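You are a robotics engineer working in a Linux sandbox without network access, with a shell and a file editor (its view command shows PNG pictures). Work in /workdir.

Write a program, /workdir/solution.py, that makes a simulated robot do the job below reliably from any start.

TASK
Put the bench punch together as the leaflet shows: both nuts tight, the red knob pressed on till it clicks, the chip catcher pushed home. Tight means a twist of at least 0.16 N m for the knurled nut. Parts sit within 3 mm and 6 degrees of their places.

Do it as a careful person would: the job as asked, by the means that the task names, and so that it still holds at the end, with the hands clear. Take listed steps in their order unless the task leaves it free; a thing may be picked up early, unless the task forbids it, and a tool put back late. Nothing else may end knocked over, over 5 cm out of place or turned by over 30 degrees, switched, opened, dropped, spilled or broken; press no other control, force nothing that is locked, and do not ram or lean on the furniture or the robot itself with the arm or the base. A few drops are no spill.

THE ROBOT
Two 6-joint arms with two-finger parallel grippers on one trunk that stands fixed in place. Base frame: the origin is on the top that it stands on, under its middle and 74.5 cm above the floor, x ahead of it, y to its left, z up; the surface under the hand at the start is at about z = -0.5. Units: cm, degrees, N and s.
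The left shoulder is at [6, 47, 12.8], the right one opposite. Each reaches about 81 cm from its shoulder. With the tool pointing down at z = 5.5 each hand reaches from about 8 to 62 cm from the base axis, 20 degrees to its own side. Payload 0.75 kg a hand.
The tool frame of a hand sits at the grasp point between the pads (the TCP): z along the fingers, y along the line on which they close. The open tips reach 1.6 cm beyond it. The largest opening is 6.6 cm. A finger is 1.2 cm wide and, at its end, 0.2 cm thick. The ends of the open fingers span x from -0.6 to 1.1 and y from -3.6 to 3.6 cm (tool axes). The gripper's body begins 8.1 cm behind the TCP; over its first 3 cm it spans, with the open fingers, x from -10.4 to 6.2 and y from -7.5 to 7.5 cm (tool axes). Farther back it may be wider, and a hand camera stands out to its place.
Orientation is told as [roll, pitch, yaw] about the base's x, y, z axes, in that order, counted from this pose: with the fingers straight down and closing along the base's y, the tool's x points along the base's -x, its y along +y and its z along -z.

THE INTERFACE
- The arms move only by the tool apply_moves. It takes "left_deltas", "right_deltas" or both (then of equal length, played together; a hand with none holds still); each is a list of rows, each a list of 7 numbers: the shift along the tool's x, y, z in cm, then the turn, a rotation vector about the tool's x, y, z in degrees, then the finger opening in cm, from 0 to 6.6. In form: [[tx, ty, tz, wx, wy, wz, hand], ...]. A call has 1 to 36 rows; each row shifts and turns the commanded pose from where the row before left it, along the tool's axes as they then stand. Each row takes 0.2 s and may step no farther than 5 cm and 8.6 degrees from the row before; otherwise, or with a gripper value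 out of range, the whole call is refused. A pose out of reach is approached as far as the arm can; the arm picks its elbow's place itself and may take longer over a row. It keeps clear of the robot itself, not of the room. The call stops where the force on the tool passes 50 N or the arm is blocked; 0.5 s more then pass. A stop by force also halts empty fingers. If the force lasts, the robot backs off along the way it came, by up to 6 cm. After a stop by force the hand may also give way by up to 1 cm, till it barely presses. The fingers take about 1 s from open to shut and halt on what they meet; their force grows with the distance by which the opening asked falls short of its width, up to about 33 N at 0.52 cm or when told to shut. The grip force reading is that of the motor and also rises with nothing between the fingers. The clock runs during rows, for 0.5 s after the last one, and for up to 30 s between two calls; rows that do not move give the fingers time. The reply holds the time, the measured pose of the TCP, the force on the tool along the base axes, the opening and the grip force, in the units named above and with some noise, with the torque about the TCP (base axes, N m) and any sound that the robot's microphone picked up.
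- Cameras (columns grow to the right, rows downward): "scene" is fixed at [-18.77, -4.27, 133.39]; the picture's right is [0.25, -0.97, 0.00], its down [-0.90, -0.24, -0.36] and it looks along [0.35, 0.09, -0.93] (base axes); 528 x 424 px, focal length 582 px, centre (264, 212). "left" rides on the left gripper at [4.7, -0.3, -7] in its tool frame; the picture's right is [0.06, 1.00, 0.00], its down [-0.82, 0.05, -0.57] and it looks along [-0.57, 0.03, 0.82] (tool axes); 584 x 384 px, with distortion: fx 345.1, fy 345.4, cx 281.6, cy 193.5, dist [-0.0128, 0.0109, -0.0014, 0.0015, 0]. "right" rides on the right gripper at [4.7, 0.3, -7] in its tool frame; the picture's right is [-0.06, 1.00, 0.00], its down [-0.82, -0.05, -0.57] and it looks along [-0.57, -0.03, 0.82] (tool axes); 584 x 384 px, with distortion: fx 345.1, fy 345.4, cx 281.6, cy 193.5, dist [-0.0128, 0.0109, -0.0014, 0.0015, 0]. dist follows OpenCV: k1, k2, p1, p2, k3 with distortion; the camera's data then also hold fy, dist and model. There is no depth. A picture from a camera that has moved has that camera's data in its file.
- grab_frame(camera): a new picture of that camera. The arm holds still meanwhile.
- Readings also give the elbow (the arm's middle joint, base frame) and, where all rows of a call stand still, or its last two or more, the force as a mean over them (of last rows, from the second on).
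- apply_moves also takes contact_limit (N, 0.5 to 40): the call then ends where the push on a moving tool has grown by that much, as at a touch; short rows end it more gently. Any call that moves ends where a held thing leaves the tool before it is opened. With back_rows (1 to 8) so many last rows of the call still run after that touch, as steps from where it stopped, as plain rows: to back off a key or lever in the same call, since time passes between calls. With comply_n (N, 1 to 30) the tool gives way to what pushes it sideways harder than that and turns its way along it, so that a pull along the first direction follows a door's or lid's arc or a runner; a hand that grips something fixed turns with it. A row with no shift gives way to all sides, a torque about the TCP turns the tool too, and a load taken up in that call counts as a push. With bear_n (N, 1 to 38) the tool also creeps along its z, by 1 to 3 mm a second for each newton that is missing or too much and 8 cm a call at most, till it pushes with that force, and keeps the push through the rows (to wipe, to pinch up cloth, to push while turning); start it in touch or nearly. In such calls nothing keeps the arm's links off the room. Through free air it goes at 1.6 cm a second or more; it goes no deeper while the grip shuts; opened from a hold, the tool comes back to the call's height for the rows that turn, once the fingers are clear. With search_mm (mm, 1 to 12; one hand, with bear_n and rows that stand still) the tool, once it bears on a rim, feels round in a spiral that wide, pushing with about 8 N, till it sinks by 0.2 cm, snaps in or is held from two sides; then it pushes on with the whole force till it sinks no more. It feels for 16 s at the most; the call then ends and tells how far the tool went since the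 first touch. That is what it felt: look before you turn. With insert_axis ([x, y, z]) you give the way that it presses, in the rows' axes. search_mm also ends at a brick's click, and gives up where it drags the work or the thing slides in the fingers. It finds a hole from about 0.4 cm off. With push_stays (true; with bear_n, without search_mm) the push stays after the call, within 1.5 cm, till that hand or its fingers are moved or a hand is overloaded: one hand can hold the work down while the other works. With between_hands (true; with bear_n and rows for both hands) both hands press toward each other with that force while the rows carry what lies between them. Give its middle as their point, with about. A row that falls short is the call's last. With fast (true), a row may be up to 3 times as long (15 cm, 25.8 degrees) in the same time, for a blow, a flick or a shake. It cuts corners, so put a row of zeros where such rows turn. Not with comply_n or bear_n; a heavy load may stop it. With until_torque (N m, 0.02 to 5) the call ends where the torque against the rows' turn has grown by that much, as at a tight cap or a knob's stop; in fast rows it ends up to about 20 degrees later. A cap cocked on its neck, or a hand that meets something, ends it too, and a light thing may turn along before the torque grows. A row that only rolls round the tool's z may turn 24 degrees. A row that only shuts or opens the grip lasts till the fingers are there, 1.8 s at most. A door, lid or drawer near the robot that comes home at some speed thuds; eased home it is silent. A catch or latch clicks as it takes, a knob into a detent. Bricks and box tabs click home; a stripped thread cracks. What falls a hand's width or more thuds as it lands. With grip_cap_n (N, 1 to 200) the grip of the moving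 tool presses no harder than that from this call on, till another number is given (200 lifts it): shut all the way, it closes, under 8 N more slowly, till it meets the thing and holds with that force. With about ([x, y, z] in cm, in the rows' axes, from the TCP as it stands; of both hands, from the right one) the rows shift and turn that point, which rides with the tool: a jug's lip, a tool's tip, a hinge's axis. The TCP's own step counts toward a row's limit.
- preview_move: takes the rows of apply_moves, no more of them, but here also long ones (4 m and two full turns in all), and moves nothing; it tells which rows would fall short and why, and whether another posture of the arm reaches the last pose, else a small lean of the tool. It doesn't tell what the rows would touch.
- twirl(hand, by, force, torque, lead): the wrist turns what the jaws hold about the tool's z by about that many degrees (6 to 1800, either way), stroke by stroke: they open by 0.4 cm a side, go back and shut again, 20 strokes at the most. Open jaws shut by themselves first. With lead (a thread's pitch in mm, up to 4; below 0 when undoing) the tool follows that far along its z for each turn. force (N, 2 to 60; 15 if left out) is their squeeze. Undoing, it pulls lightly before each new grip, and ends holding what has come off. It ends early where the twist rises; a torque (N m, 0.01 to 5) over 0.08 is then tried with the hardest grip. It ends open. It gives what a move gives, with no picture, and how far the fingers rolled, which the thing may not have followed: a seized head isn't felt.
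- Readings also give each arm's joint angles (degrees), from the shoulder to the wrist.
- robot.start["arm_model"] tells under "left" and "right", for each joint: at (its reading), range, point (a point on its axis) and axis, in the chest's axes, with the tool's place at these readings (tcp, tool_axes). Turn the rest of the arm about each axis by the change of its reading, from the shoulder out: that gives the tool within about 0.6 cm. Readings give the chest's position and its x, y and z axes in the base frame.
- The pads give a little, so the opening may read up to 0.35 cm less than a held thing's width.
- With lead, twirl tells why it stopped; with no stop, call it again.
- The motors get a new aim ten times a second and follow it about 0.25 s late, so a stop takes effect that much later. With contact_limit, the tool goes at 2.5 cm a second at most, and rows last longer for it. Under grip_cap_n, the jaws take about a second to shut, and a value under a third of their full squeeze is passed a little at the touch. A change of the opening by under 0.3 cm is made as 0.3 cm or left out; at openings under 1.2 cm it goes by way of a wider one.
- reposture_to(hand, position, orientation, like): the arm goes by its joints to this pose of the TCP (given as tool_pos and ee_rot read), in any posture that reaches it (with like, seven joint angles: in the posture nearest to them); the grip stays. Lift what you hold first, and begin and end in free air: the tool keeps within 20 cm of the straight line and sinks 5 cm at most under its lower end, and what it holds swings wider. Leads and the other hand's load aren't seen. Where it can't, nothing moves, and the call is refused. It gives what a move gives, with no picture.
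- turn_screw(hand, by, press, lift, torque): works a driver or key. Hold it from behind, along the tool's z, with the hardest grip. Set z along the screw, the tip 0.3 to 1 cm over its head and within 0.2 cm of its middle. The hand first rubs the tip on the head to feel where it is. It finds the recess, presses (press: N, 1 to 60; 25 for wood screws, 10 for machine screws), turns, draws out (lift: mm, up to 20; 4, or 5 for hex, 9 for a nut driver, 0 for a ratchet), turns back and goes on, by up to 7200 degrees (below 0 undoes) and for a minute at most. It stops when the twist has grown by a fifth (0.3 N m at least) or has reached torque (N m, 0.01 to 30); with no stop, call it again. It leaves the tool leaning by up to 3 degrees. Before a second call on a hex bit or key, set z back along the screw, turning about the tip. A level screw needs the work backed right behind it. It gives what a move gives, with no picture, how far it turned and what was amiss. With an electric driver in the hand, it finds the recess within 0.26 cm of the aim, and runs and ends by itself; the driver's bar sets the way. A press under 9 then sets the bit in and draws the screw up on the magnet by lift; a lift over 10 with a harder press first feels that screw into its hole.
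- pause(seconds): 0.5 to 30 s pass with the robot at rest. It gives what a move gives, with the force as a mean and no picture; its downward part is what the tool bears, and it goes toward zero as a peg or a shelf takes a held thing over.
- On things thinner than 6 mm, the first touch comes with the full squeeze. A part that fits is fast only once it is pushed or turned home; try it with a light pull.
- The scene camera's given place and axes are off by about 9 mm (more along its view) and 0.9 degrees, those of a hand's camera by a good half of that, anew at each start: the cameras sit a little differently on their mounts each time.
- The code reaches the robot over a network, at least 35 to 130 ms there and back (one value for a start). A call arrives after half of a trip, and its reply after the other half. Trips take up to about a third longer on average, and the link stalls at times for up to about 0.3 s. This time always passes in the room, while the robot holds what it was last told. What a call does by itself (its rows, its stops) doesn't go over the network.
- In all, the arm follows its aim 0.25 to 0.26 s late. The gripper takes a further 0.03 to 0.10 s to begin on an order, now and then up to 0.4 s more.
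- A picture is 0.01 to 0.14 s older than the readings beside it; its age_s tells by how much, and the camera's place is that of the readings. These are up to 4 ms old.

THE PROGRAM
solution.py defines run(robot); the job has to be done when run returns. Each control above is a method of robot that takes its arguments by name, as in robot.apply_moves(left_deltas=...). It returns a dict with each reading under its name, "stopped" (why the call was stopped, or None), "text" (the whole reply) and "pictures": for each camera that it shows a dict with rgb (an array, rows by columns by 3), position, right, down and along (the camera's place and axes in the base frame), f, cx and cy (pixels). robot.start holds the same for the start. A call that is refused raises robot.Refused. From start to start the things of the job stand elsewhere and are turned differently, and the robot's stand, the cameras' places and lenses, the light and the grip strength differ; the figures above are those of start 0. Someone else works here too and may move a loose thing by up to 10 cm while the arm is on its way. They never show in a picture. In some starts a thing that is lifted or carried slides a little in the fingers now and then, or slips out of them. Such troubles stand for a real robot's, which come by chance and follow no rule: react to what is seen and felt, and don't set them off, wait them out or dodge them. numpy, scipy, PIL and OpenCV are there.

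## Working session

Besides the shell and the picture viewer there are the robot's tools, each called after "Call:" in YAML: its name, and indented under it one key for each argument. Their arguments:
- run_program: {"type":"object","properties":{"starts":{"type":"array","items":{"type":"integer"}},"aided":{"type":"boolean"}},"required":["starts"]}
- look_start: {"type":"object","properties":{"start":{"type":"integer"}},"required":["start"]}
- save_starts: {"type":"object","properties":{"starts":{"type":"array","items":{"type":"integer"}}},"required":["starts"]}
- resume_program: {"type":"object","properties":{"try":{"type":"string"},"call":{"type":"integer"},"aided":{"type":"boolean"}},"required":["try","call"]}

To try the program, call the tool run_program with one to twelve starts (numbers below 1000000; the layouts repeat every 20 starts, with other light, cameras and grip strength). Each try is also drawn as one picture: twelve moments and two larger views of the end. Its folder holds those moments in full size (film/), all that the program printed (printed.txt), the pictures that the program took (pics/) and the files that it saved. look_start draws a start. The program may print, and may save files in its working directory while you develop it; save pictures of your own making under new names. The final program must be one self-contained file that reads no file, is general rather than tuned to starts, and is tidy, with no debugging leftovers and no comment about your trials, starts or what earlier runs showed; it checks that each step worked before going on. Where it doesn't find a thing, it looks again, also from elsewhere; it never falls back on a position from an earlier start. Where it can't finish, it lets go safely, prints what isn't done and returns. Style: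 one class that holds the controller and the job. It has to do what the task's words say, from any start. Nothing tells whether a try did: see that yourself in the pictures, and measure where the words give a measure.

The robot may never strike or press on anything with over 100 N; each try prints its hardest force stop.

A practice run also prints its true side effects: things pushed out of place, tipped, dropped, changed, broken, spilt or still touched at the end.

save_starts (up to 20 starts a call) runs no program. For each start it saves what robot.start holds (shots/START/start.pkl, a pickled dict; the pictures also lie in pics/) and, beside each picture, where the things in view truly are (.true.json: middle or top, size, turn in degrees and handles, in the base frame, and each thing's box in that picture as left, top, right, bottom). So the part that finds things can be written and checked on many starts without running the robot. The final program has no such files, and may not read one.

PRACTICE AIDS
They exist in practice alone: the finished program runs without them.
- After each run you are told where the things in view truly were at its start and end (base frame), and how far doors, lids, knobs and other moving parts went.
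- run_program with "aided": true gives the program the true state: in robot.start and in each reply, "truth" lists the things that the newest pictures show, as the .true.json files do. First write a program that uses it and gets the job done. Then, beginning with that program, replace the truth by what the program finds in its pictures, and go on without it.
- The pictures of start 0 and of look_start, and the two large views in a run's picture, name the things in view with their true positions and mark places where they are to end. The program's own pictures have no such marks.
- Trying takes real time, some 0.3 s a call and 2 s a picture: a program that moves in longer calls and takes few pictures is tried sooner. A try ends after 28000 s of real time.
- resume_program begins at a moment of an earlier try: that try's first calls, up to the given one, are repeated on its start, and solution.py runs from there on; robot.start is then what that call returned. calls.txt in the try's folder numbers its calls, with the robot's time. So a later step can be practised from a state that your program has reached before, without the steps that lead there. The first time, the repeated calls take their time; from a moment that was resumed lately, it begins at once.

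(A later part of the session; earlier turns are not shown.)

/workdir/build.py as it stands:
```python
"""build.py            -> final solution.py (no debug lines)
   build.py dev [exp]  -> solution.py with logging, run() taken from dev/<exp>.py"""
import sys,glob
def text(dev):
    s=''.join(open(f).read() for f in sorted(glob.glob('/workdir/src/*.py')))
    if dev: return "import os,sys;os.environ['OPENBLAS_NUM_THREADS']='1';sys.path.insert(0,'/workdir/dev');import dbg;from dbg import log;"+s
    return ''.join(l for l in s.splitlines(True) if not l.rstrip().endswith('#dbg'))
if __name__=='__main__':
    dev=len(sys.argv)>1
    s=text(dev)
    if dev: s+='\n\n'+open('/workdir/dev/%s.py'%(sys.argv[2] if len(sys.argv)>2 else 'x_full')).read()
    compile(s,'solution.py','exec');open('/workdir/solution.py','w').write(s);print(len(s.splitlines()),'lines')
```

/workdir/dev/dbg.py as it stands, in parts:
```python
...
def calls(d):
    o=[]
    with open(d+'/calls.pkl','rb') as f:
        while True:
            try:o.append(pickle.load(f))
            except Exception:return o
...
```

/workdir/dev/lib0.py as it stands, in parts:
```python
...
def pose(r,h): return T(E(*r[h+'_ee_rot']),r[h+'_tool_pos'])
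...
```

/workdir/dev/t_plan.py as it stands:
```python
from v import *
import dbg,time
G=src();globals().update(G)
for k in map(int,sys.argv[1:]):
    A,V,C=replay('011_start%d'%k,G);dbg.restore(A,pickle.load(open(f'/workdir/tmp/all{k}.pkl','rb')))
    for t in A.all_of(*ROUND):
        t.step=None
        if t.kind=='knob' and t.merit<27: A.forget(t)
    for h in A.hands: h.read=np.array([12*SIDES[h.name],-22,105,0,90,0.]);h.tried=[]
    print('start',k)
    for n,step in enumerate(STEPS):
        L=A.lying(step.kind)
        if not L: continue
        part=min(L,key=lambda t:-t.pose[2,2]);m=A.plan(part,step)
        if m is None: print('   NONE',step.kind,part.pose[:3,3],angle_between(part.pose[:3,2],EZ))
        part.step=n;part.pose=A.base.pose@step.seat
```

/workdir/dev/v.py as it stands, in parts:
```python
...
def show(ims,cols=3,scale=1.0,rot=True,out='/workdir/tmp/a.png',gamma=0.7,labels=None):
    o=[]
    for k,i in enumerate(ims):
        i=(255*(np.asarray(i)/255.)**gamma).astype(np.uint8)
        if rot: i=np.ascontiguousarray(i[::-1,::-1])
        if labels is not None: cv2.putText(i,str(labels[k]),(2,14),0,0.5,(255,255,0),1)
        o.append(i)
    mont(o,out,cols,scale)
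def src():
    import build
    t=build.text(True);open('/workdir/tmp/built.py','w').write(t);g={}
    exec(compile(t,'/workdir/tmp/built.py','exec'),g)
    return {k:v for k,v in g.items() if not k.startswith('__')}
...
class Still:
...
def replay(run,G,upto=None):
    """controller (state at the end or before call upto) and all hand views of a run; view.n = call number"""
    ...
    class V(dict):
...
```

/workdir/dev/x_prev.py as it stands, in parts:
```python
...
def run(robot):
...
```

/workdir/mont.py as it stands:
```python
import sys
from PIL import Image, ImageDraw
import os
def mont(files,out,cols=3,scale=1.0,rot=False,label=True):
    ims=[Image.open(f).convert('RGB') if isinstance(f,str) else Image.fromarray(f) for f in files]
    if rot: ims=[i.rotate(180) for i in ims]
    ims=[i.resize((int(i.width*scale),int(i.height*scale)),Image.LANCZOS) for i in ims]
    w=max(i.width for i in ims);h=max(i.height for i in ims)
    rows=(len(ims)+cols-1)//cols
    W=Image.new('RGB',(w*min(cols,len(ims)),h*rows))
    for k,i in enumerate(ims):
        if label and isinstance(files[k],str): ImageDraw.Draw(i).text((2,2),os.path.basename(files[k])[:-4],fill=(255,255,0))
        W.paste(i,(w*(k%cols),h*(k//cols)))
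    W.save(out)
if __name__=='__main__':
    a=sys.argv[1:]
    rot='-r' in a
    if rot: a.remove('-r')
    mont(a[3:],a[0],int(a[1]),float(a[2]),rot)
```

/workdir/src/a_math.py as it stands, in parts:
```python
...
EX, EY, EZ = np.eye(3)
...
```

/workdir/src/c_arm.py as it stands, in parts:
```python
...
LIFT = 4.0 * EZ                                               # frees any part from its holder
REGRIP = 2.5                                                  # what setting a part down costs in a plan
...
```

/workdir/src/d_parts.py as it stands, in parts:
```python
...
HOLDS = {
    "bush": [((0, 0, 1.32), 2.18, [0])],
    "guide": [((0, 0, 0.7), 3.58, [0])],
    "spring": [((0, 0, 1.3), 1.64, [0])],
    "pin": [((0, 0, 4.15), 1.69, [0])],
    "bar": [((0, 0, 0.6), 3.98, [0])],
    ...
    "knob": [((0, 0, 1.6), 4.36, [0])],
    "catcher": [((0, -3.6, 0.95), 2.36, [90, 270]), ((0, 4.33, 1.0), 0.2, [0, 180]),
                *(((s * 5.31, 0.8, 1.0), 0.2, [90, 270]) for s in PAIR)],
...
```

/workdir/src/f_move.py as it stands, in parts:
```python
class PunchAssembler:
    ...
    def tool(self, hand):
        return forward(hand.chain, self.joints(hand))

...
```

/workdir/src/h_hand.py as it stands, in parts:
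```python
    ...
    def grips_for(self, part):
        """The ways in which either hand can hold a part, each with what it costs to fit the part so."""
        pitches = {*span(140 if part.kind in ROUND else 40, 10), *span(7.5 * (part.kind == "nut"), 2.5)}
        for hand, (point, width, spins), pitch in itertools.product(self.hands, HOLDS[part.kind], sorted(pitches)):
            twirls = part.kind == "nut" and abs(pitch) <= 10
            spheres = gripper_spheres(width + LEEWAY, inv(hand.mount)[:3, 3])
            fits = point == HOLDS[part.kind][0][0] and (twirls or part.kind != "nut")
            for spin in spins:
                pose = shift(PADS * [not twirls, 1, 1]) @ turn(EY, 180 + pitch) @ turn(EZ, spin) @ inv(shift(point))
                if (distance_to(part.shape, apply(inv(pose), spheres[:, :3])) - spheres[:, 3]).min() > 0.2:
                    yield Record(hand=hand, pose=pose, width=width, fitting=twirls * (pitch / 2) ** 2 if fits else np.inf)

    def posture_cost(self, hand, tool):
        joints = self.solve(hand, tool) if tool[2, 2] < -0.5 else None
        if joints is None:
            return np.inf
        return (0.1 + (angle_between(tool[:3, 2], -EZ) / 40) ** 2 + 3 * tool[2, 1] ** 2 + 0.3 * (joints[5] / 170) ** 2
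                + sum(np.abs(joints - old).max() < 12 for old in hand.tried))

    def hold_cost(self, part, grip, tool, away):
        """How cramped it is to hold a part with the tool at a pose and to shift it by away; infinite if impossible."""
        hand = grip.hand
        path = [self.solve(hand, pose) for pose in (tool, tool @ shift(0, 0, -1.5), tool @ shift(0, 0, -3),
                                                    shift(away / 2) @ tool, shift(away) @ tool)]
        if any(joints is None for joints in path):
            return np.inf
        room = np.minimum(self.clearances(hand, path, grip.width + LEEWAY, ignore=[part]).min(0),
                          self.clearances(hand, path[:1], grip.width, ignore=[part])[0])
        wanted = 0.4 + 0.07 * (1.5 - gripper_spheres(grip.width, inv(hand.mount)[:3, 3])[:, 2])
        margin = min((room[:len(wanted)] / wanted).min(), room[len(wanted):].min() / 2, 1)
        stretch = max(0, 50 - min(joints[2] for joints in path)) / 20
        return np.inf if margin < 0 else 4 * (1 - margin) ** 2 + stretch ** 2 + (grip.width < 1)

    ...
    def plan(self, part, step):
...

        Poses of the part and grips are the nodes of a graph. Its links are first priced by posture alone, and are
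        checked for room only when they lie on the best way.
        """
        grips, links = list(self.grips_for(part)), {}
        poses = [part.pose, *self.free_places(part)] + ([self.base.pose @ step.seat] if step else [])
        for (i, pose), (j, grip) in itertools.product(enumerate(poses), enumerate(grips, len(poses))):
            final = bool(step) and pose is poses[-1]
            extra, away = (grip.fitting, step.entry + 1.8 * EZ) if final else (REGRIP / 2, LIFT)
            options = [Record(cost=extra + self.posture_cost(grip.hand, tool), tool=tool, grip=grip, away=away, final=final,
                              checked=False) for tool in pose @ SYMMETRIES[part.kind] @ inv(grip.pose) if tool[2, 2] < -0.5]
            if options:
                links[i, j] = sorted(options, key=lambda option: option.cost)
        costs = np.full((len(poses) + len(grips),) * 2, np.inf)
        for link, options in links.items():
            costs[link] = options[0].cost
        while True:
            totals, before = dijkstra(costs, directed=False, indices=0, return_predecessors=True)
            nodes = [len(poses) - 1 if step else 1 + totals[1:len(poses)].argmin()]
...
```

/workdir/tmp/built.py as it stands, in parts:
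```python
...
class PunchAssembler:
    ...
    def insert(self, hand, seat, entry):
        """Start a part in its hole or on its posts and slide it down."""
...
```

```bash
cd /workdir && python3 - <<'E'
s=open('src/d_parts.py').read()
old=s[s.index('    "bush": [((0, 0, 1.32)'):s.index('    "catcher": [((0, -3.6')]
new='''    "bush": [((0, 0, z), 2.18, [0]) for z in (1.32, 0.95)],
    "guide": [((x, 0, 0.7), 3.58, [0]) for x in (0, -2.2, 2.2)],
    "spring": [((0, 0, 1.3), 1.64, [0])],
    "pin": [((0, 0, z), 1.69, [0]) for z in (4.15, 3.8)],
    "bar": [((x, 0, 0.6), 3.98, [0]) for x in (0, -2.6, 2.6)],
    "nut": [((0, 0, z), 2.64, [0]) for z in (0.85, 0.55)],
    "knob": [((0, 0, z), 4.36, [0]) for z in (1.6, 1.4)],
'''
s=s.replace(old,new);open('src/d_parts.py','w').write(s)
s=open('src/h_hand.py').read()
s=s.replace("(grip.fitting, step.entry + 1.8 * EZ)","(grip.fitting, pose[:3, :3] @ step.entry + 1.8 * EZ)").replace("else (REGRIP / 2, LIFT)","else (grip.handling, LIFT)")
s=s.replace('''            fits = point == HOLDS[part.kind][0][0] and (twirls or part.kind != "nut")
''','''            usual = point == HOLDS[part.kind][0][0]
            handling = REGRIP / 2 + 0.6 * (not usual) + norm(hand.chain.shoulder - part.pose[:3, 3]) / 200
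            fitting = twirls * (pitch / 2) ** 2 if usual and (twirls or part.kind != "nut") else np.inf
''').replace("fitting=twirls * (pitch / 2) ** 2 if fits else np.inf)","handling=handling, fitting=fitting)").replace(" + (grip.width < 1)","")
s=s.replace("each with what it costs to fit the part so.","with what it costs to move it and to fit it so.")
s=s.replace("if tool[2, 2] < -0.5]","if tool[2, 2] < -0.58]").replace("if tool[2, 2] < -0.5 else None","if tool[2, 2] < -0.58 else None")
open('src/h_hand.py','w').write(s)
E
cd dev;export OPENBLAS_NUM_THREADS=1; (python3 t_plan.py 20 22 23 24 25 > /tmp/o1.txt 2>&1 & python3 t_plan.py 28 29 30 31 > /tmp/o2.txt 2>&1; wait); cat /tmp/o1.txt /tmp/o2.txt | sed 's/^   0     0//' | awk '/start|NONE/ || $4>3.5'; cd ..; python3 build.py dev
```

```text
start 20
   19 plan nut 4.81 l30:2.3 l20:2.0 l0:1.7 l0:0.1 [15.00 21.30]
start 22
   29 plan bush 11.50 r9:1.7 r9:1.7 r40:2.6 r49:3.3 r0:1.6 r0:2.0 [13.00 -21.40]
   41 plan bar 10.83 l20:6.5 l0:3.0 l0:2.4 l0:0.1 [13.00 -3.73]
   44 plan nut 4.11 r7:1.6 r19:2.0 l0:1.7 l0:0.1 [14.98 -6.08]
start 23
   56 plan guide 6.16 l5:2.7 l0:2.4 l0:1.8 l0:0.5 [11.00 -6.13]
   69 plan nut 4.89 r25:2.1 r20:1.8 r0:1.5 r0:0.9 [11.18 -21.32]
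   72 plan catcher 4.13 l1:1.5 l0:1.5 r19:2.0 r19:0.4 [10.96 10.61]
start 24
   90 plan nut 4.69 r30:2.5 r20:1.8 r0:1.5 r0:0.1 [11.18 -19.32]
start 25
   99 plan bush 7.90 r39:2.5 r49:3.2 r0:1.5 r0:2.0 [11.65 7.83]
  113 plan nut 8.47 r42:3.9 r49:4.0 l0:1.7 l0:0.1 [11.00 23.33]
start 28
   17 plan pin 15.09 r49:4.7 r40:4.5 r39:3.4 r49:3.7 [27.36 -13.79]
   26 plan catcher 4.54 l0:1.5 l0:1.8 r9:1.8 r9:0.7 [13.00 2.75]
start 29
   NONE spring [ 18.726 -23.246  -0.666] 79.18496323562911
   44 plan pin 14.55 r50:5.1 r40:3.5 r39:3.5 r49:3.7 [12.64 -22.21]
   46 plan nut 26.06 r10:1.6 r9:25.8 [43.03 -1.62]
start 30
   56 plan bush 15.88 r39:3.8 r49:3.9 r40:2.6 r49:3.3 r0:1.6 r0:2.0 [14.43 -22.00]
   57 plan guide 5.52 l23:4.9 l19:1.9 [31.92 -4.19]
   70 plan nut 3.55 r37:4.6 r0:0.3 [41.86 -6.81]
   72 plan catcher 4.22 l1:1.6 l0:1.5 r19:2.0 r19:0.4 [11.00 8.09]
start 31
   90 plan nut 3.63 r0:1.5 r0:1.5 l0:1.7 l0:0.1 [15.00 -8.00]
1517 lines
```

Call:
run_program:
  starts: [20,21,27,29,33,35]
  aided: true

```text
start 20: the program ran to its end; ended at 252 s after 117 calls; force stops 0; side effects: none; picture: runs/013_start20/film.png
truly, at the start (base frame, cm): bench punch base middle [31.2, 5.2, 5.4], turned 178.0 degrees; chip catcher middle [26.9, 46.1, 1.2], turned -37.0 degrees; guide block middle [45.5, 35.6, 2.2], turned -88.0 degrees; press bar middle [37.9, 35.2, 2.3], turned -88.0 degrees; die bush middle [22.0, -19.5, 1.1], turned -13.0 degrees; punch spring middle [41.4, -25.4, 1.5], turned -176.0 degrees; cutter pin middle [24.7, -24.1, 2.6], turned -132.0 degrees; die bush middle [35.0, -19.0, 1.2], turned 79.0 degrees; punch spring middle [43.8, -9.1, 0.7], turned 133.0 degrees; cutter pin middle [40.6, -20.7, 2.6], turned 80.0 degrees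; knurled nut middle [22.7, -9.1, 0.2], turned -113.0 degrees; knurled nut middle [32.0, -11.3, 0.6], turned 55.0 degrees; palm knob middle [26.6, 29.7, 1.6], turned 29.0 degrees; punch parts board middle [35.2, -20.6, 1.3], turned -92.0 degrees; punch bar board middle [35.7, 35.1, 0.4], turned -88.0 degrees; punch leaflet middle [62.3, 17.1, 12.7], turned -92.0 degrees
truly, at the end (base frame, cm): bench punch base middle [31.2, 5.2, 5.4], turned 178.0 degrees; chip catcher middle [26.9, 46.1, 1.2], turned -37.0 degrees; guide block middle [45.5, 35.6, 2.2], turned -88.0 degrees; press bar middle [37.9, 35.2, 2.3], turned -88.0 degrees; die bush middle [15.0, -21.8, 0.3], turned 5.0 degrees; punch spring middle [41.4, -25.4, 1.5], turned -176.0 degrees; cutter pin middle [24.7, -24.1, 2.6], turned -132.0 degrees; die bush middle [35.2, 5.1, 2.9], turned -131.0 degrees; punch spring middle [43.8, -9.1, 0.7], turned 133.0 degrees; cutter pin middle [40.6, -20.7, 2.6], turned 80.0 degrees; knurled nut middle [22.7, -9.1, 0.2], turned -113.0 degrees; knurled nut middle [32.0, -11.3, 0.6], turned 56.0 degrees; palm knob middle [26.6, 29.7, 1.6], turned 29.0 degrees; punch bar board middle [35.7, 35.1, 0.4], turned -88.0 degrees; punch parts board middle [35.2, -20.6, 1.3], turned -92.0 degrees

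start 21: the program ran to its end; ended at 773 s after 366 calls; force stops 0; side effects: pp spring1 is still touched; picture: runs/013_start21/film.png
truly, at the start (base frame, cm): bench punch base middle [26.3, 1.4, 5.0], turned -33.0 degrees; chip catcher middle [22.2, 42.2, 0.7], turned -142.0 degrees; guide block middle [46.1, 35.6, 1.2], turned -82.0 degrees; press bar middle [36.8, 33.5, 1.9], turned -93.0 degrees; die bush middle [26.0, -12.3, 0.0], turned -5.0 degrees; punch spring middle [30.5, -17.1, 1.0], turned 34.0 degrees; cutter pin middle [39.1, -15.9, 2.2], turned 150.0 degrees; die bush middle [39.0, -24.7, 0.7], turned -88.0 degrees; punch spring middle [14.6, -14.5, -0.2], turned -95.0 degrees; cutter pin middle [28.9, -30.1, 2.2], turned -131.0 degrees; knurled nut middle [17.6, -20.0, 0.5], turned 89.0 degrees; knurled nut middle [21.1, -29.9, 0.5], turned -54.0 degrees; palm knob middle [27.5, 24.2, 1.2], turned -58.0 degrees; punch parts board middle [29.3, -22.9, 0.8], turned -95.0 degrees; punch bar board middle [32.4, 29.5, -0.1], turned -95.0 degrees; punch leaflet middle [57.5, -0.3, 12.3], turned -92.0 degrees
truly, at the end (base frame, cm): bench punch base middle [26.5, 1.7, 5.0], turned -33.0 degrees; chip catcher middle [22.2, 42.2, 0.7], turned -142.0 degrees; guide block middle [26.4, 1.7, 4.5], turned -34.0 degrees; press bar middle [36.8, 33.5, 1.9], turned -93.0 degrees; punch spring middle [23.1, 4.0, 6.2], turned 72.0 degrees; cutter pin middle [39.1, -15.9, 2.2], turned 150.0 degrees; punch spring middle [31.9, -51.9, 25.2], turned 10.0 degrees; cutter pin middle [28.9, -30.1, 2.2], turned -131.0 degrees; knurled nut middle [23.9, -23.5, 0.5], turned 86.0 degrees; knurled nut middle [21.1, -29.9, 0.5], turned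 -54.0 degrees; punch bar board middle [32.4, 29.5, -0.1], turned -95.0 degrees; punch parts board middle [29.3, -22.9, 0.8], turned -95.0 degrees

start 27: the program ran to its end; ended at 544 s after 269 calls; force stops 0; side effects: none; picture: runs/013_start27/film.png
truly, at the start (base frame, cm): bench punch base middle [29.4, 2.9, 5.3], turned -177.0 degrees; chip catcher middle [20.5, 38.1, 1.1], turned -122.0 degrees; guide block middle [41.4, 30.7, 2.1], turned -89.0 degrees; press bar middle [33.8, 30.6, 2.2], turned -89.0 degrees; die bush middle [23.8, -26.4, 1.0], turned 137.0 degrees; punch spring middle [21.1, -18.5, 1.4], turned -30.0 degrees; cutter pin middle [36.1, -19.6, 2.5], turned 167.0 degrees; die bush middle [34.9, -24.9, 1.0], turned 172.0 degrees; punch spring middle [36.9, -28.7, 1.4], turned 153.0 degrees; cutter pin middle [42.5, -26.5, 2.5], turned 79.0 degrees; knurled nut middle [25.3, -14.6, 0.9], turned -120.0 degrees; knurled nut middle [36.7, -14.1, 0.9], turned 77.0 degrees; palm knob middle [21.9, 20.5, 1.5], turned 65.0 degrees; punch parts board middle [34.5, -21.7, 1.2], turned -88.0 degrees; punch bar board middle [31.6, 30.6, 0.3], turned -89.0 degrees; punch leaflet middle [58.9, 9.8, 12.6], turned -85.0 degrees
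truly, at the end (base frame, cm): bench punch base middle [29.4, 2.9, 5.3], turned -177.0 degrees; chip catcher middle [20.5, 38.1, 1.1], turned -122.0 degrees; guide block middle [29.3, 2.8, 10.3], turned 3.0 degrees; press bar middle [33.8, 30.6, 2.2], turned -89.0 degrees; die bush middle [25.4, 2.6, 2.8], turned -175.0 degrees; punch spring middle [21.1, -18.5, 1.4], turned -30.0 degrees; cutter pin middle [36.1, -19.6, 2.5], turned 167.0 degrees; die bush middle [33.4, 3.1, 2.8], turned 71.0 degrees; punch spring middle [36.9, -28.7, 1.4], turned 153.0 degrees; cutter pin middle [42.5, -26.5, 2.5], turned 79.0 degrees; knurled nut middle [25.3, -14.6, 0.9], turned -120.0 degrees; knurled nut middle [36.7, -14.1, 0.9], turned 77.0 degrees; palm knob middle [21.9, 20.5, 1.5], turned 65.0 degrees; punch parts board middle [34.5, -21.7, 1.2], turned -88.0 degrees; punch leaflet middle [58.9, 9.8, 12.6], turned -85.0 degrees; punch bar board middle [31.6, 30.6, 0.3], turned -89.0 degrees
EXC

start 29: the program ran to its end; ended at 82 s after 44 calls; force stops 0; side effects: none; picture: runs/013_start29/film.png
truly, at the start (base frame, cm): bench punch base middle [33.1, -1.0, 5.0], turned -180.0 degrees; chip catcher middle [23.9, 27.3, 0.8], turned 91.0 degrees; guide block middle [42.0, 26.5, 1.8], turned -88.0 degrees; press bar middle [34.4, 26.2, 1.9], turned -88.0 degrees; die bush middle [25.0, -34.7, 0.7], turned -153.0 degrees; punch spring middle [30.4, -16.0, -0.1], turned -179.0 degrees; cutter pin middle [29.5, -22.8, 2.2], turned -9.0 degrees; die bush middle [35.0, -19.3, 0.7], turned 87.0 degrees; punch spring middle [38.0, -26.2, 1.1], turned 137.0 degrees; cutter pin middle [39.9, -10.7, 1.4], turned 49.0 degrees; knurled nut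 middle [19.9, -21.8, 0.1], turned -25.0 degrees; knurled nut middle [21.5, -28.0, 0.6], turned 82.0 degrees; palm knob middle [21.4, 13.9, 1.2], turned -8.0 degrees; punch parts board middle [34.5, -26.3, 0.9], turned -88.0 degrees; punch bar board middle [32.2, 26.1, 0.0], turned -88.0 degrees; punch leaflet middle [59.2, -2.6, 12.3], turned -86.0 degrees
truly, at the end (base frame, cm): bench punch base middle [33.1, -1.0, 5.0], turned -180.0 degrees; chip catcher middle [23.9, 27.3, 0.8], turned 91.0 degrees; guide block middle [42.0, 26.5, 1.8], turned -88.0 degrees; press bar middle [34.4, 26.2, 1.9], turned -88.0 degrees; die bush middle [25.0, -34.7, 0.7], turned -153.0 degrees; punch spring middle [30.4, -16.0, -0.1], turned -179.0 degrees; cutter pin middle [29.5, -22.8, 2.2], turned -9.0 degrees; die bush middle [35.0, -19.3, 0.7], turned 87.0 degrees; knurled nut middle [19.9, -21.8, 0.1], turned -25.0 degrees; knurled nut middle [21.5, -28.0, 0.6], turned 82.0 degrees; palm knob middle [21.4, 13.9, 1.2], turned -8.0 degrees; punch leaflet middle [59.2, -2.6, 12.3], turned -86.0 degrees; punch parts board middle [34.5, -26.3, 0.9], turned -88.0 degrees; punch bar board middle [32.2, 26.1, 0.0], turned -88.0 degrees
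EXC

start 33: the program ran to its end; ended at 353 s after 155 calls; force stops 0; side effects: none; picture: runs/013_start33/film.png
truly, at the start (base frame, cm): bench punch base middle [27.7, -5.5, 5.8], turned 92.0 degrees; chip catcher middle [19.3, 28.8, 1.5], turned 172.0 degrees; guide block middle [37.9, 35.2, 2.1], turned -94.0 degrees; press bar middle [30.9, 24.4, 2.6], turned -81.0 degrees; die bush middle [43.7, -22.2, 1.4], turned -175.0 degrees; punch spring middle [43.4, -30.6, 1.8], turned -49.0 degrees; cutter pin middle [29.8, -33.5, 2.9], turned 151.0 degrees; die bush middle [28.2, -38.5, 1.4], turned -81.0 degrees; cutter pin middle [37.2, -22.9, 2.9], turned -47.0 degrees; knurled nut middle [28.8, -29.2, 1.3], turned -34.0 degrees; knurled nut middle [41.8, -37.5, 1.3], turned -73.0 degrees; palm knob middle [22.1, 19.0, 1.9], turned -159.0 degrees; punch parts board middle [36.5, -30.2, 1.6], turned -83.0 degrees; punch bar board middle [28.7, 24.1, 0.7], turned -81.0 degrees; punch leaflet middle [59.7, -4.2, 13.0], turned -84.0 degrees
truly, at the end (base frame, cm): bench punch base middle [27.6, -5.5, 5.8], turned 93.0 degrees; chip catcher middle [19.3, 28.8, 1.5], turned 172.0 degrees; guide block middle [37.8, 35.4, 2.1], turned -94.0 degrees; press bar middle [30.9, 24.4, 2.6], turned -81.0 degrees; die bush middle [27.6, -9.4, 3.2], turned 115.0 degrees; punch spring middle [43.4, -30.6, 1.8], turned -49.0 degrees; cutter pin middle [29.8, -33.5, 2.9], turned 151.0 degrees; die bush middle [27.5, -1.4, 3.2], turned -102.0 degrees; punch spring middle [23.3, -29.1, 1.8], turned -6.0 degrees; cutter pin middle [37.2, -22.9, 2.9], turned -47.0 degrees; knurled nut middle [28.8, -29.2, 1.3], turned -34.0 degrees; knurled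 nut middle [41.8, -37.5, 1.3], turned -73.0 degrees; palm knob middle [22.1, 19.0, 1.9], turned -159.0 degrees; punch parts board middle [36.5, -30.2, 1.6], turned -83.0 degrees; punch bar board middle [28.7, 24.1, 0.7], turned -81.0 degrees

start 35: the program ran to its end; ended at 1610 s after 664 calls; force stops 0; side effects: none; picture: runs/013_start35/film.png
truly, at the start (base frame, cm): bench punch base middle [28.5, 3.1, 5.3], turned 178.0 degrees; chip catcher middle [23.9, 34.1, 1.1], turned -25.0 degrees; guide block middle [42.0, 29.5, 2.1], turned -90.0 degrees; press bar middle [34.4, 29.5, 2.2], turned -90.0 degrees; die bush middle [37.4, -14.9, 1.0], turned 87.0 degrees; punch spring middle [22.9, -20.6, 1.4], turned -83.0 degrees; cutter pin middle [37.6, -20.8, 2.5], turned -39.0 degrees; die bush middle [18.9, -20.8, 1.0], turned 23.0 degrees; punch spring middle [34.2, -29.3, 1.4], turned 6.0 degrees; cutter pin middle [39.4, -26.5, 2.5], turned 22.0 degrees; knurled nut middle [29.8, -13.5, 0.3], turned 13.0 degrees; knurled nut middle [18.0, -27.0, 0.4], turned -27.0 degrees; palm knob middle [25.2, 13.5, 1.1], turned -14.0 degrees; punch parts board middle [32.3, -23.0, 1.2], turned -90.0 degrees; punch bar board middle [32.2, 29.5, 0.3], turned -90.0 degrees; punch leaflet middle [57.2, 1.5, 12.6], turned -90.0 degrees
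truly, at the end (base frame, cm): bench punch base middle [28.1, 4.2, 5.3], turned -177.0 degrees; chip catcher middle [23.9, 34.1, 1.1], turned -25.0 degrees; guide block middle [28.1, 4.3, 4.9], turned 3.0 degrees; press bar middle [28.0, 4.3, 9.9], turned 4.0 degrees; punch spring middle [32.1, 4.5, 6.5], turned -93.0 degrees; punch spring middle [24.1, 3.9, 6.5], turned 57.0 degrees; knurled nut middle [38.3, 4.8, 11.5], turned 158.0 degrees; knurled nut middle [39.0, -12.6, 0.1], turned -109.0 degrees; palm knob middle [11.5, 18.4, 0.7], turned 29.0 degrees; punch bar board middle [32.2, 29.5, 0.3], turned -90.0 degrees; punch parts board middle [32.3, -23.1, 1.2], turned -90.0 degrees
```

```bash
cd /workdir; for k in 20 21 27 29 33 35; do echo == $k; grep -h "TROUBLE\|DONE\|Error\|>>" runs/013_start$k/log.txt | cut -c1-260; done; tail -12 runs/013_start29/log.txt; tail -8 runs/013_start27/log.txt
```

```text
== 20
  97   207   77 DONE 0 bush
 110   235   81 TROUBLE 1 out of the right arm's reach
 116   246   82 TROUBLE 1 the base is not where it was
 116   246   82 TROUBLE 1 the base is not where it was
 116   246   82 TROUBLE 1 the base is not where it was
== 21
  90   190   61 DONE 0 bush
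 157   338   77 DONE 1 bush
 197   420   79 DONE 2 guide
 213   456   82 TROUBLE 3 out of the right arm's reach
 237   503   87 TROUBLE 3 out of the right arm's reach
 271   565   91 DONE 3 spring
 300   632   96 TROUBLE 4 the spring does not sit right
 320   679  102 TROUBLE 4 out of the right arm's reach
 343   724  106 TROUBLE 4 out of the right arm's reach
 365   766  110 TROUBLE 4 out of the right arm's reach
== 27
  89   196   55 DONE 0 bush
 118   257   60 DONE 1 bush
 163   358   63 TROUBLE 2 the guide does not sit right
    raise LookupError("no %s was found" % kind)
LookupError: no guide was found
== 29
IndexError: index 0 is out of bounds for axis 0 with size 0
== 33
  87   188   52 DONE 0 bush
 118   262   58   >> apply_moves None the right tool went since the first touch: [-0.11, -0.19, 0.01]
 139   313   60 DONE 1 bush
 153   347   61   >> apply_moves stopped in row 7 (left hand): the held thing left the tool; the commanded pose is now the measured one stopped in row 7 (left hand): the held thing left the tool; the commanded pose is now the measured one
 154   349   61 TROUBLE 2 the guide has slipped
 155   353   61 TROUBLE 2 the base is not where it was
 155   353   61 TROUBLE 2 the base is not where it was
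 155   353   61 TROUBLE 2 the base is not where it was
== 35
  99   222   58 DONE 0 bush
 126   282   62 DONE 1 bush
 161   357   65 DONE 2 guide
 196   427   69 DONE 3 spring
 226   490   72 DONE 4 spring
 266   572   76 DONE 5 pin
 299   641   80 DONE 6 pin
 329   705   83 DONE 7 bar
 395   868   98   >> twirl the grip shut on nothing heard: thud / fingers rolled: 160.0 / strokes: 2 / stopped: the grip shut on nothing
 404   906   99 TROUBLE 8 the nut does not sit right
 484  1098  120   >> twirl the grip shut on nothing heard: thud / fingers rolled: 160.0 / strokes: 2 / stopped: the grip shut on nothing
 493  1135  121 TROUBLE 8 the nut does not sit right
 581  1340  145   >> twirl the grip shut on nothing fingers rolled: 162.0 / strokes: 4 / stopped: the grip shut on nothing
 590  1400  146 TROUBLE 8 the nut does not sit right
 663  1604  175 TROUBLE 8 no way was found to hold the nut
    ~~~~~~~~~~~~~~~~^^
  File "solution.py", line 1068, in learn_bench
    self.find_leaflet(self.calibrate_arm(hand))
    ~~~~~~~~~~~~~~~~~^^^^^^^^^^^^^^^^^^^^^^^^^^
  File "solution.py", line 936, in find_leaflet
    for _, pose in self.match(leaflet.shape, views, poses, offsets, 4, 150)[:5]), key=lambda fit: fit.merit)
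                   ~~~~~~~~~~^^^^^^^^^^^^^^^^^^^^^^^^^^^^^^^^^^^^^^^^^^^^^^
  File "solution.py", line 812, in match
    fits, seen = match_shifts(view, apply(placed, points[chosen]), tangents[chosen] @ placed[:3, :3].T,
                                                  ~~~~~~^^^^^^^^
IndexError: index 0 is out of bounds for axis 0 with size 0

                 ~~~~~~~~~~^^^^^^
  File "solution.py", line 1330, in fetch
    self.search(step.kind)
    ~~~~~~~~~~~^^^^^^^^^^^
  File "solution.py", line 1158, in search
    raise LookupError("no %s was found" % kind)
LookupError: no guide was found
```

```bash
cd /workdir; grep -v " spot " runs/013_start20/log.txt | cut -c1-200
```

```text
  13    31    3 calibrated left [-0.00 -0.07 -0.02 -0.93 -1.03 -1.43] -0.46 [1.18 1.06 0.95 1.03 2.33 0.75]
  13    31    5 leaflet 0.99 49.57 [52.53 17.05 0.38]
  44    83    7 calibrated right [-0.08 0.06 -0.14 -0.70 0.48 2.25] -0.52 [1.33 1.03 0.92 0.86 2.36 0.79 1.89 1.63 0.65 1.03 1.10 0.61]
  44    83    9 leaflet 0.98 90.79 [52.96 17.03 -0.09]
  62   107   14 flat parts board 0.80 [366.43 31.27 -137.86 -165.02 -262.23 -74.68] [35.25 -20.86 -0.41]
  62   107   17 flat bar 0.75 [103.23 102.75 -45.97 -55.98 -65.06 -62.64] [38.27 34.88 1.24]
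  62   107   23 flat catcher 0.73 [114.83 96.10 80.53 113.72 7.69 92.51] [27.35 45.91 0.18]
  62   107   27 flat bar board 0.65 [36.98 75.51 -41.18 -58.34 -0.00 -95.75] [36.10 34.87 -0.53]
  62   107   31 flat guide 0.83 [77.38 -0.00 -31.77 -27.51 -11.82 -44.87] [45.95 35.25 1.20]
  62   107   32 bench [-0.03 0.04 -0.16 -0.87 -0.98 -1.60] [-0.17 -0.01 -0.09 -0.66 0.41 1.99] -0.48 [31.34 4.99] 177.91
  66   146   73 inspect bush 2 bush 0.92 15.60 tilt 3.92 [35.02 -19.23 0.39] [-0.03 0.00 -0.05]
  66   146   75 plan bush 3.55 r6:1.6 r9:3.2 [35.32 4.32]
  68   153   75   before grip 0.91 97.72 [0.01 0.01 -0.00 -0.00 -0.01 -0.00]
  72   160   75     sneak 3 [-0.10 -0.12 -0.19] [-0.05 0.13 0.26 0.14 0.08 -0.03]
  73   161   75   gripped bush 2.09 2.18
  75   164   76   in hand bush 1.00 69.00 True [0.04 0.09 -0.02 0.36 -0.57 0.02]
  78   176   76   in hand bush 0.95 65.49 True [-0.00 0.00 -0.00 -0.01 -0.09 -0.00]
  78   176   76   base 0.86 236.61 True [-0.09 -0.01 0.01 -0.05 -0.10 -0.05]
  82   183   76     sneak 3 [-0.08 -0.09 -0.12] [0.05 -0.23 0.65 -0.08 0.37 -0.29]
  82   183   76   hover 0 [0.09 -0.08 0.28 0.09 -0.08 0.28]
  83   187   76   down [-0.06 0.03 -0.32 -0.06 0.03 -0.32]
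  84   187   76   in hand bush 0.84 57.72 True [0.00 0.00 0.01 0.04 0.44 0.00]
  84   187   76   base 0.81 190.60 True [0.01 -0.00 0.00 -0.03 0.09 0.00]
  84   187   76   seen [-0.06 0.05 -0.33 -0.06 0.05 -0.33] TRUE [-4.00 -0.15 3.90]t1 base [-0.22 0.20 -0.02]
  89   195   76     sneak 3 [-0.19 -0.22 -0.40] [-0.03 0.10 0.51 0.24 -0.15 0.45]
  89   195   76   hover 1 [0.21 -0.18 -0.00 0.21 -0.18 -0.00]
  90   198   76   down [-0.05 -0.04 -0.62 -0.05 -0.04 -0.62]
  91   198   76   in hand bush 0.92 62.34 True [0.00 0.00 -0.00 -0.02 0.10 -0.00]
  91   198   76   base 0.80 181.42 True [0.01 0.00 -0.01 0.02 0.09 -0.02]
  91   198   76   seen [-0.05 -0.03 -0.61 -0.05 -0.03 -0.61] TRUE [-3.90 -0.15 3.60]t0 base [-0.22 0.21 -0.02]
  95   204   77   base 0.87 361.66 True [0.00 0.01 0.00 0.01 0.11 0.02]
  95   204   77 confirm bush 0.95 81.00 0.04 [-0.02 0.02 -0.03 -0.46 0.17 0.00] TRUE [-4.00 -0.05 3.40]t0 base [-0.21 0.21 -0.02]
  97   207   77   base 0.86 675.26 True [-0.01 0.01 -0.01 0.04 0.12 -0.02]
  97   207   77 confirm bush 0.98 162.00 0.08 [-0.01 0.05 -0.06 -0.02 -0.04 0.00] TRUE [-4.00 -0.05 3.40]t0 base [-0.22 0.22 -0.02]
  97   207   77 DONE 0 bush
 101   215   78 inspect bush 2 bush 0.89 15.36 tilt 0.06 [22.04 -19.75 0.31] [0.01 -0.04 -0.06]
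 101   215   81 plan bush 2.44 r0:1.5 r0:2.2 [27.43 5.46]
 103   224   81   before grip 0.95 104.06 [0.02 0.07 0.00 0.02 0.01 0.00]
 107   231   81     sneak 3 [-0.01 0.04 0.04] [-0.15 0.02 -0.13 0.18 -0.16 0.70]
 108   232   81   gripped bush 1.98 2.18
 110   235   81   in hand bush 0.72 50.57 False [0.22 0.04 0.29 -0.26 -18.57 -0.02]
 110   235   81 TROUBLE 1 out of the right arm's reach
 112   238   81   in hand bush 0.99 72.48 False [-0.29 0.01 0.38 0.04 18.51 0.01]
 116   246   82   base 0.00 0 True [0.00 0.00 0.00 0.00 0.00 -0.00]
 116   246   82 TROUBLE 1 the base is not where it was
 116   246   82   base 0.00 0 True [0.00 0.00 0.00 0.00 0.00 -0.00]
 116   246   82 TROUBLE 1 the base is not where it was
 116   246   82   base 0.00 0 True [0.00 0.00 0.00 0.00 0.00 -0.00]
 116   246   82 TROUBLE 1 the base is not where it was
```

```bash
cd /workdir; awk '$1>=330 && $1<=400' runs/013_start35/log.txt | grep -v " spot \|   base " | cut -c1-220; awk '$1>=560 && $1<=600' runs/013_start35/log.txt | grep -v " spot \|   base " | cut -c1-220; python3 - <<'E'
import sys;sys.path.insert(0,'dev');import dbg
C=dbg.calls('runs/013_start35')
for c in C:
    if c['name']=='twirl': print(c['n'],c['kw'],c['reply']['text'],list(c['reply']));break
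E
```

```text
 334   718   83 inspect nut 2 nut 0.84 16.03 tilt 37.97 [19.05 -26.73 -0.30] [-0.13 0.07 -0.24]
 334   718   86 plan nut 4.64 r17:1.8 r20:1.8 l0:1.8 l0:0.5 [14.82 -7.32]
 337   731   86   before grip 0.85 71.24 [-0.14 -0.03 -0.01 -0.00 0.00 -0.00]
 341   738   86     sneak 3 [-0.05 0.04 0.05] [-0.02 -0.05 -0.14 -0.40 -0.17 -0.46]
 342   740   86   gripped nut 2.44 2.64
 344   743   86   in hand nut 0.94 68.00 False [0.05 -0.06 -0.04 0.09 2.22 0.01]
 346   750   86   in hand nut 0.92 65.46 True [0.01 -0.00 -0.01 -0.02 -0.35 -0.00]
 356   771   88 inspect nut 3 nut 0.64 12.44 tilt 0.36 [14.99 -8.09 -0.59] [-0.06 -0.05 -0.06]
 356   771   94 plan nut 6.57 r29:2.1 r30:3.5 l0:1.6 l0:0.5 [11.00 21.71]
 358   786   94   before grip 0.82 106.96 [0.16 -0.03 0.00 -0.02 0.05 0.00]
 362   793   94     sneak 3 [-0.14 -0.06 0.04] [0.13 -0.19 -0.22 0.44 -0.00 0.88]
 363   794   94   gripped nut 2.56 2.64
 365   797   94   in hand nut 0.81 68.15 True [-0.03 0.14 0.02 -0.05 0.21 -0.02]
 367   805   94   in hand nut 0.72 60.36 True [0.00 0.00 0.00 -0.02 -0.20 0.00]
 377   833   95 inspect nut 2 nut 0.88 16.19 tilt 0.70 [10.72 21.92 -0.65] [-0.22 -0.32 -0.13]
 377   833   97 plan nut 0.77 l0:1.5 l0:0.5 [38.91 3.27]
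 379   841   97   before grip 0.82 105.53 [0.00 0.00 0.00 0.01 0.02 -0.00]
 383   848   97     sneak 3 [0.06 0.04 -0.04] [0.10 0.14 -0.05 0.09 -0.10 0.30]
 384   850   97   gripped nut 2.42 2.64
 386   853   97   in hand nut 0.77 59.93 True [-0.01 0.03 0.01 0.15 -0.04 -0.01]
 388   859   97   in hand nut 0.86 67.80 True [0.00 0.00 0.01 0.26 0.00 -0.00]
 392   866   98     sneak 3 [0.13 -0.05 -0.31] [0.22 -0.07 0.46 0.39 0.72 0.20]
 392   866   98   hover 0 [0.13 0.05 0.09 0.13 0.05 0.09]
 393   868   98   down [0.14 0.06 0.05 0.14 0.06 0.05]
 394   868   98   in hand nut 0.76 59.01 True [0.01 -0.00 -0.01 0.01 0.57 0.00]
 394   868   98   seen [0.13 0.06 0.07 0.13 0.06 0.07] TRUE [-10.31 0.36 12.60]t1 base [-0.24 -0.28 0.11]
 395   868   98   >> twirl the grip shut on nothing heard: thud / fingers rolled: 160.0 / strokes: 2 / stopped: the grip shut on nothing
 396   889   98   twirled [-0.12 0.13 0.82] [-0.11 -1.18 -1.05 0.29 0.73 -67.98] 0.72 TRUE  base [-0.24 -0.28 0.11]
 400   895   98 confirm nut 0.21 24.36 0.05 [-0.04 -0.03 -0.05 -1.82 1.54 0.00] TRUE  base [-0.20 -0.36 0.11]
 563  1302  142 inspect nut 2 nut 0.86 15.57 tilt 0.83 [11.08 22.08 -0.67] [0.06 -0.00 -0.04]
 563  1302  144 plan nut 0.79 l0:1.5 l0:0.5 [38.98 3.28]
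 565  1312  144   before grip 0.78 100.21 [-0.02 0.01 0.00 0.00 0.02 -0.00]
 569  1319  144     sneak 3 [0.08 0.11 -0.10] [0.04 0.15 0.09 0.33 0.02 0.48]
 570  1320  144   gripped nut 2.58 2.64
 572  1324  144   in hand nut 0.70 57.25 True [-0.00 0.04 -0.00 0.30 0.27 -0.02]
 574  1330  144   in hand nut 0.83 68.05 True [0.00 0.00 0.00 0.05 -0.04 -0.00]
 578  1337  145     sneak 3 [-0.06 0.10 0.04] [-0.04 0.88 1.52 -0.12 0.99 0.09]
 578  1337  145   hover 0 [-0.11 0.03 0.44 -0.11 0.03 0.44]
 579  1340  145   down [-0.05 0.03 -0.03 -0.05 0.03 -0.03]
 580  1340  145   in hand nut 0.81 66.81 True [0.01 0.00 -0.02 -0.08 0.39 0.00]
 580  1340  145   seen [-0.09 0.02 0.02 -0.09 0.02 0.02] TRUE [-10.10 0.15 12.50]t1 base [-0.26 -0.27 0.11]
 581  1340  145   >> twirl the grip shut on nothing fingers rolled: 162.0 / strokes: 4 / stopped: the grip shut on nothing
 582  1382  145   twirled [0.65 0.90 -0.05] [-0.34 -1.19 -3.75 -1.18 5.75 -183.19] 0.00 TRUE [-10.19 -0.75 12.10]t0 base [-0.66 0.83 0.11]
 586  1389  145 confirm nut 0.41 52.74 0.05 [-0.06 0.01 0.03 -1.03 2.26 0.00] TRUE [-10.21 0.31 12.10]t0 base [-0.24 -0.22 0.11]
 588  1394  145 confirm nut 0.40 96.41 0.09 [-0.07 -0.07 -0.05 -1.77 1.08 0.00] TRUE [-10.21 0.31 12.10]t0 base [-0.23 -0.23 0.11]
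 590  1400  146 confirm nut 0.33 128.59 0.12 [0.09 0.02 0.09 2.03 -0.45 -0.00] TRUE [-10.21 0.37 12.10]t0 base [-0.22 -0.23 0.11]
 590  1400  146 TROUBLE 8 the nut does not sit right
395 {'hand': 'left', 'by': 360, 'lead': 1.25, 'torque': 0.3} time: 889.4
left_tool_pos: [38.44, 1.83, 12.44]
left_ee_rot: [3.1, 1.4, -115.3]
left_wrist_force: [-5.7, 7.3, 0.4]
left_mean force: [-4.91, 7.26, 0.09]
left_moment: [0.02, -0.1, 0.06]
left_width: 0.72
left_finger_force: 17.9
left_joint angles: [55.3, 43.6, 0.0, 42.7, -2.8, 91.8, -60.2]
left_elbow: [20.18, 26.5, 30.41]
right_tool_pos: [31.86, -53.57, 27.51]
right_ee_rot: [-2.7, -4.6, -3.5]
right_wrist_force: [4.9, -0.1, 1.8]
right_mean force: [4.58, 0.39, 2.37]
right_moment: [-0.08, -0.06, -0.08]
right_width: 3.76
right_finger_force: 0.1
right_joint angles: [-12.8, -20.1, 0.0, 101.7, -2.0, 93.5, -9.5]
right_elbow: [1.39, -46.0, 42.99]
chest position: [0.0, -0.01, 12.8]
chest axes: [[1.0, 0.0, 0.0], [0.0, 1.0, 0.0], [0.0, 0.0, 1.0]]
heard: thud
fingers rolled: 160.0
strokes: 2
stopped: the grip shut on nothing ['stopped', 'text', 'time', 'left_tool_pos', 'left_ee_rot', 'left_wrist_force', 'left_mean force', 'left_moment', 'left_width', 'left_finger_force', 'left_joint angles', 'left_elbow', 'right_tool_pos', 'right_ee_rot', 'right_wrist_force', 'right_mean force', 'right_moment', 'right_width', 'right_finger_force', 'right_joint angles', 'right_elbow', 'chest position', 'chest axes', 'heard', 'fingers rolled', 'strokes', 'truth', 'pictures']
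```

```bash
cd /workdir; awk '$1>=119 && $1<=165' runs/013_start27/log.txt | grep -v " spot \|   base " | cut -c1-180;  awk '$1>=140 && $1<=156' runs/013_start33/log.txt | grep -v " spot \|   base " | cut -c1-180; awk '$1>=198 && $1<=215' runs/013_start21/log.txt | grep -v " spot \|   base " | cut -c1-180; cat > dev/pics.py <<'E'
"""pics.py run n n n ... : hand pictures at or just before these calls"""
from v import *
G=src();ims=[];lab=[];run=None
for a in sys.argv[1:]:
    if '_' in a: run=a;A,V,C=replay(run,G);continue
    n=max(k for k in V.idx if k<=int(a));ims.append(V[n].rgb);lab.append(run[-2:]+':%d'%n)
show(ims,3,.8,labels=lab)
E
cd dev; python3 pics.py 013_start20 103 110 112 013_start21 213 013_start33 154 013_start35 394 396 580 582
```

```text
 123   270   61 inspect guide 2 guide 0.72 72.40 tilt 1.38 [41.39 30.91 1.02] [-0.07 0.02 -0.11]
 123   270   61 plan guide 0.72 l1:1.6 l0:0.4 [29.93 2.94]
 125   276   61   before grip 0.76 153.38 [-0.04 0.03 0.01 -0.01 0.02 -0.06]
 129   282   62     sneak 3 [0.00 0.10 -0.04] [-0.01 -0.08 0.23 0.32 0.26 0.06]
 130   284   62   gripped guide 3.56 3.58
 132   287   62   in hand guide 0.68 132.26 True [-0.05 0.03 0.03 -0.51 -0.32 0.09]
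 135   296   62   in hand guide 0.65 125.35 True [0.02 -0.04 -0.01 0.63 -0.20 -0.23]
 139   303   62     sneak 3 [-0.03 -0.00 0.03] [0.03 0.05 -0.13 0.14 -0.17 0.23]
 139   303   62   hover 0 [-0.03 0.03 0.46 -0.03 -0.03 0.40]
 140   307   62   down [0.13 -0.01 -0.90 0.13 -0.03 -0.95]
 141   307   62   in hand guide 0.66 124.16 True [0.01 -0.00 -0.00 0.16 -0.23 0.00]
 141   307   62   seen [0.14 0.00 -0.93 0.14 -0.06 -0.92] TRUE [0.01 0.10 11.80]t1 base [-0.20 0.03 0.09]
 142   310   62   slide [0.07 -0.03 5.54 0.07 -0.07 5.56]
 143   312   62   slide [0.07 -0.05 5.48 0.06 -0.06 5.60]
 144   315   62   slide [0.08 -0.06 5.42 0.08 -0.07 5.65]
 145   317   62   slide [0.08 -0.06 5.41 0.08 -0.07 5.67]
 146   320   62   slide [0.08 -0.06 5.42 0.08 -0.07 5.65]
 147   322   62   slide [0.07 -0.06 5.40 0.07 -0.07 5.67]
 148   324   62   slide [0.07 -0.06 5.40 0.07 -0.07 5.67]
 149   327   62   slide [0.07 -0.06 5.40 0.07 -0.07 5.66]
 150   329   62   slide [0.08 -0.06 5.42 0.08 -0.07 5.65]
 151   331   62   slide [0.08 -0.06 5.41 0.08 -0.07 5.64]
 152   334   62   slide [0.07 -0.05 5.41 0.07 -0.09 5.64]
 153   336   62   slide [0.08 -0.04 5.41 0.08 -0.09 5.64]
 154   339   62   slide [0.08 -0.07 5.41 0.07 -0.08 5.64]
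 155   341   62   slide [0.08 -0.07 5.41 0.07 -0.08 5.64]
 159   346   63 confirm guide 0.37 145.96 0.31 [-0.20 -0.21 -0.02 -1.23 -2.33 -0.33] TRUE [0.11 0.09 10.90]t4 base [-0.29 0.04 0.09]
 161   352   63 confirm guide 0.33 242.42 0.27 [-0.06 -0.23 -0.16 -1.07 1.94 -0.26] TRUE [0.11 0.09 10.90]t4 base [-0.21 0.04 0.09]
 163   358   63 confirm guide 0.33 330.98 0.24 [-0.06 -0.22 -0.13 -1.43 1.13 -0.12] TRUE [0.11 0.09 10.90]t4 base [-0.20 0.04 0.09]
 163   358   63 TROUBLE 2 the guide does not sit right
 144   326   60 inspect guide 2 guide 0.75 84.78 tilt 8.11 [38.07 35.80 1.04] [0.02 -0.02 0.07]
 144   326   61 plan guide 1.30 l3:1.7 l9:0.9 [27.95 -4.99]
 147   338   61   before grip 0.74 170.00 [-0.08 0.01 -0.02 -0.01 -0.04 0.22]
 151   345   61     sneak 3 [0.02 -0.14 -0.04] [-0.13 0.15 -0.11 -0.19 0.05 -0.01]
 152   347   61   gripped guide 3.57 3.58
 153   347   61   >> apply_moves stopped in row 7 (left hand): the held thing left the tool; the commanded pose is now the measured one stopped in row 7 (left hand): the held thing
 154   349   61 TROUBLE 2 the guide has slipped
 155   353   61 TROUBLE 2 the base is not where it was
 155   353   61 TROUBLE 2 the base is not where it was
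 155   353   61 TROUBLE 2 the base is not where it was
 202   433   80 inspect spring 2 spring 0.73 14.84 tilt 0.05 [29.86 -17.44 -0.24] [-0.06 0.02 -0.04]
 202   433   82 plan spring 0.40 r0:1.6 r0:0.1 [22.75 3.90]
 204   440   82   before grip 0.89 109.79 [0.02 0.01 -0.00 0.01 -0.04 0.00]
 208   447   82     sneak 3 [-0.04 0.08 0.00] [-0.02 0.04 -0.06 0.33 0.01 0.65]
 209   448   82   gripped spring 1.57 1.64
 211   451   82   in hand spring 0.74 47.56 True [-0.05 0.05 0.04 -1.89 0.69 0.00]
 213   456   82   in hand spring 0.64 47.69 False [-0.41 0.12 0.36 -0.80 -23.69 -0.00]
 213   456   82 TROUBLE 3 out of the right arm's reachTraceback (most recent call last):
  File "/workdir/dev/pics.py", line 6, in <module>
    n=max(k for k in V.idx if k<=int(a));ims.append(V[n].rgb);lab.append(run[-2:]+':%d'%n)
                                                    ~^^^
  File "/workdir/dev/v.py", line 57, in __missing__
    v.load=None if st['held'] is None else (A.things[st['held']],st['grip'])
                                            ~~~~~~~~^^^^^^^^^^^^
IndexError: list index out of range
```

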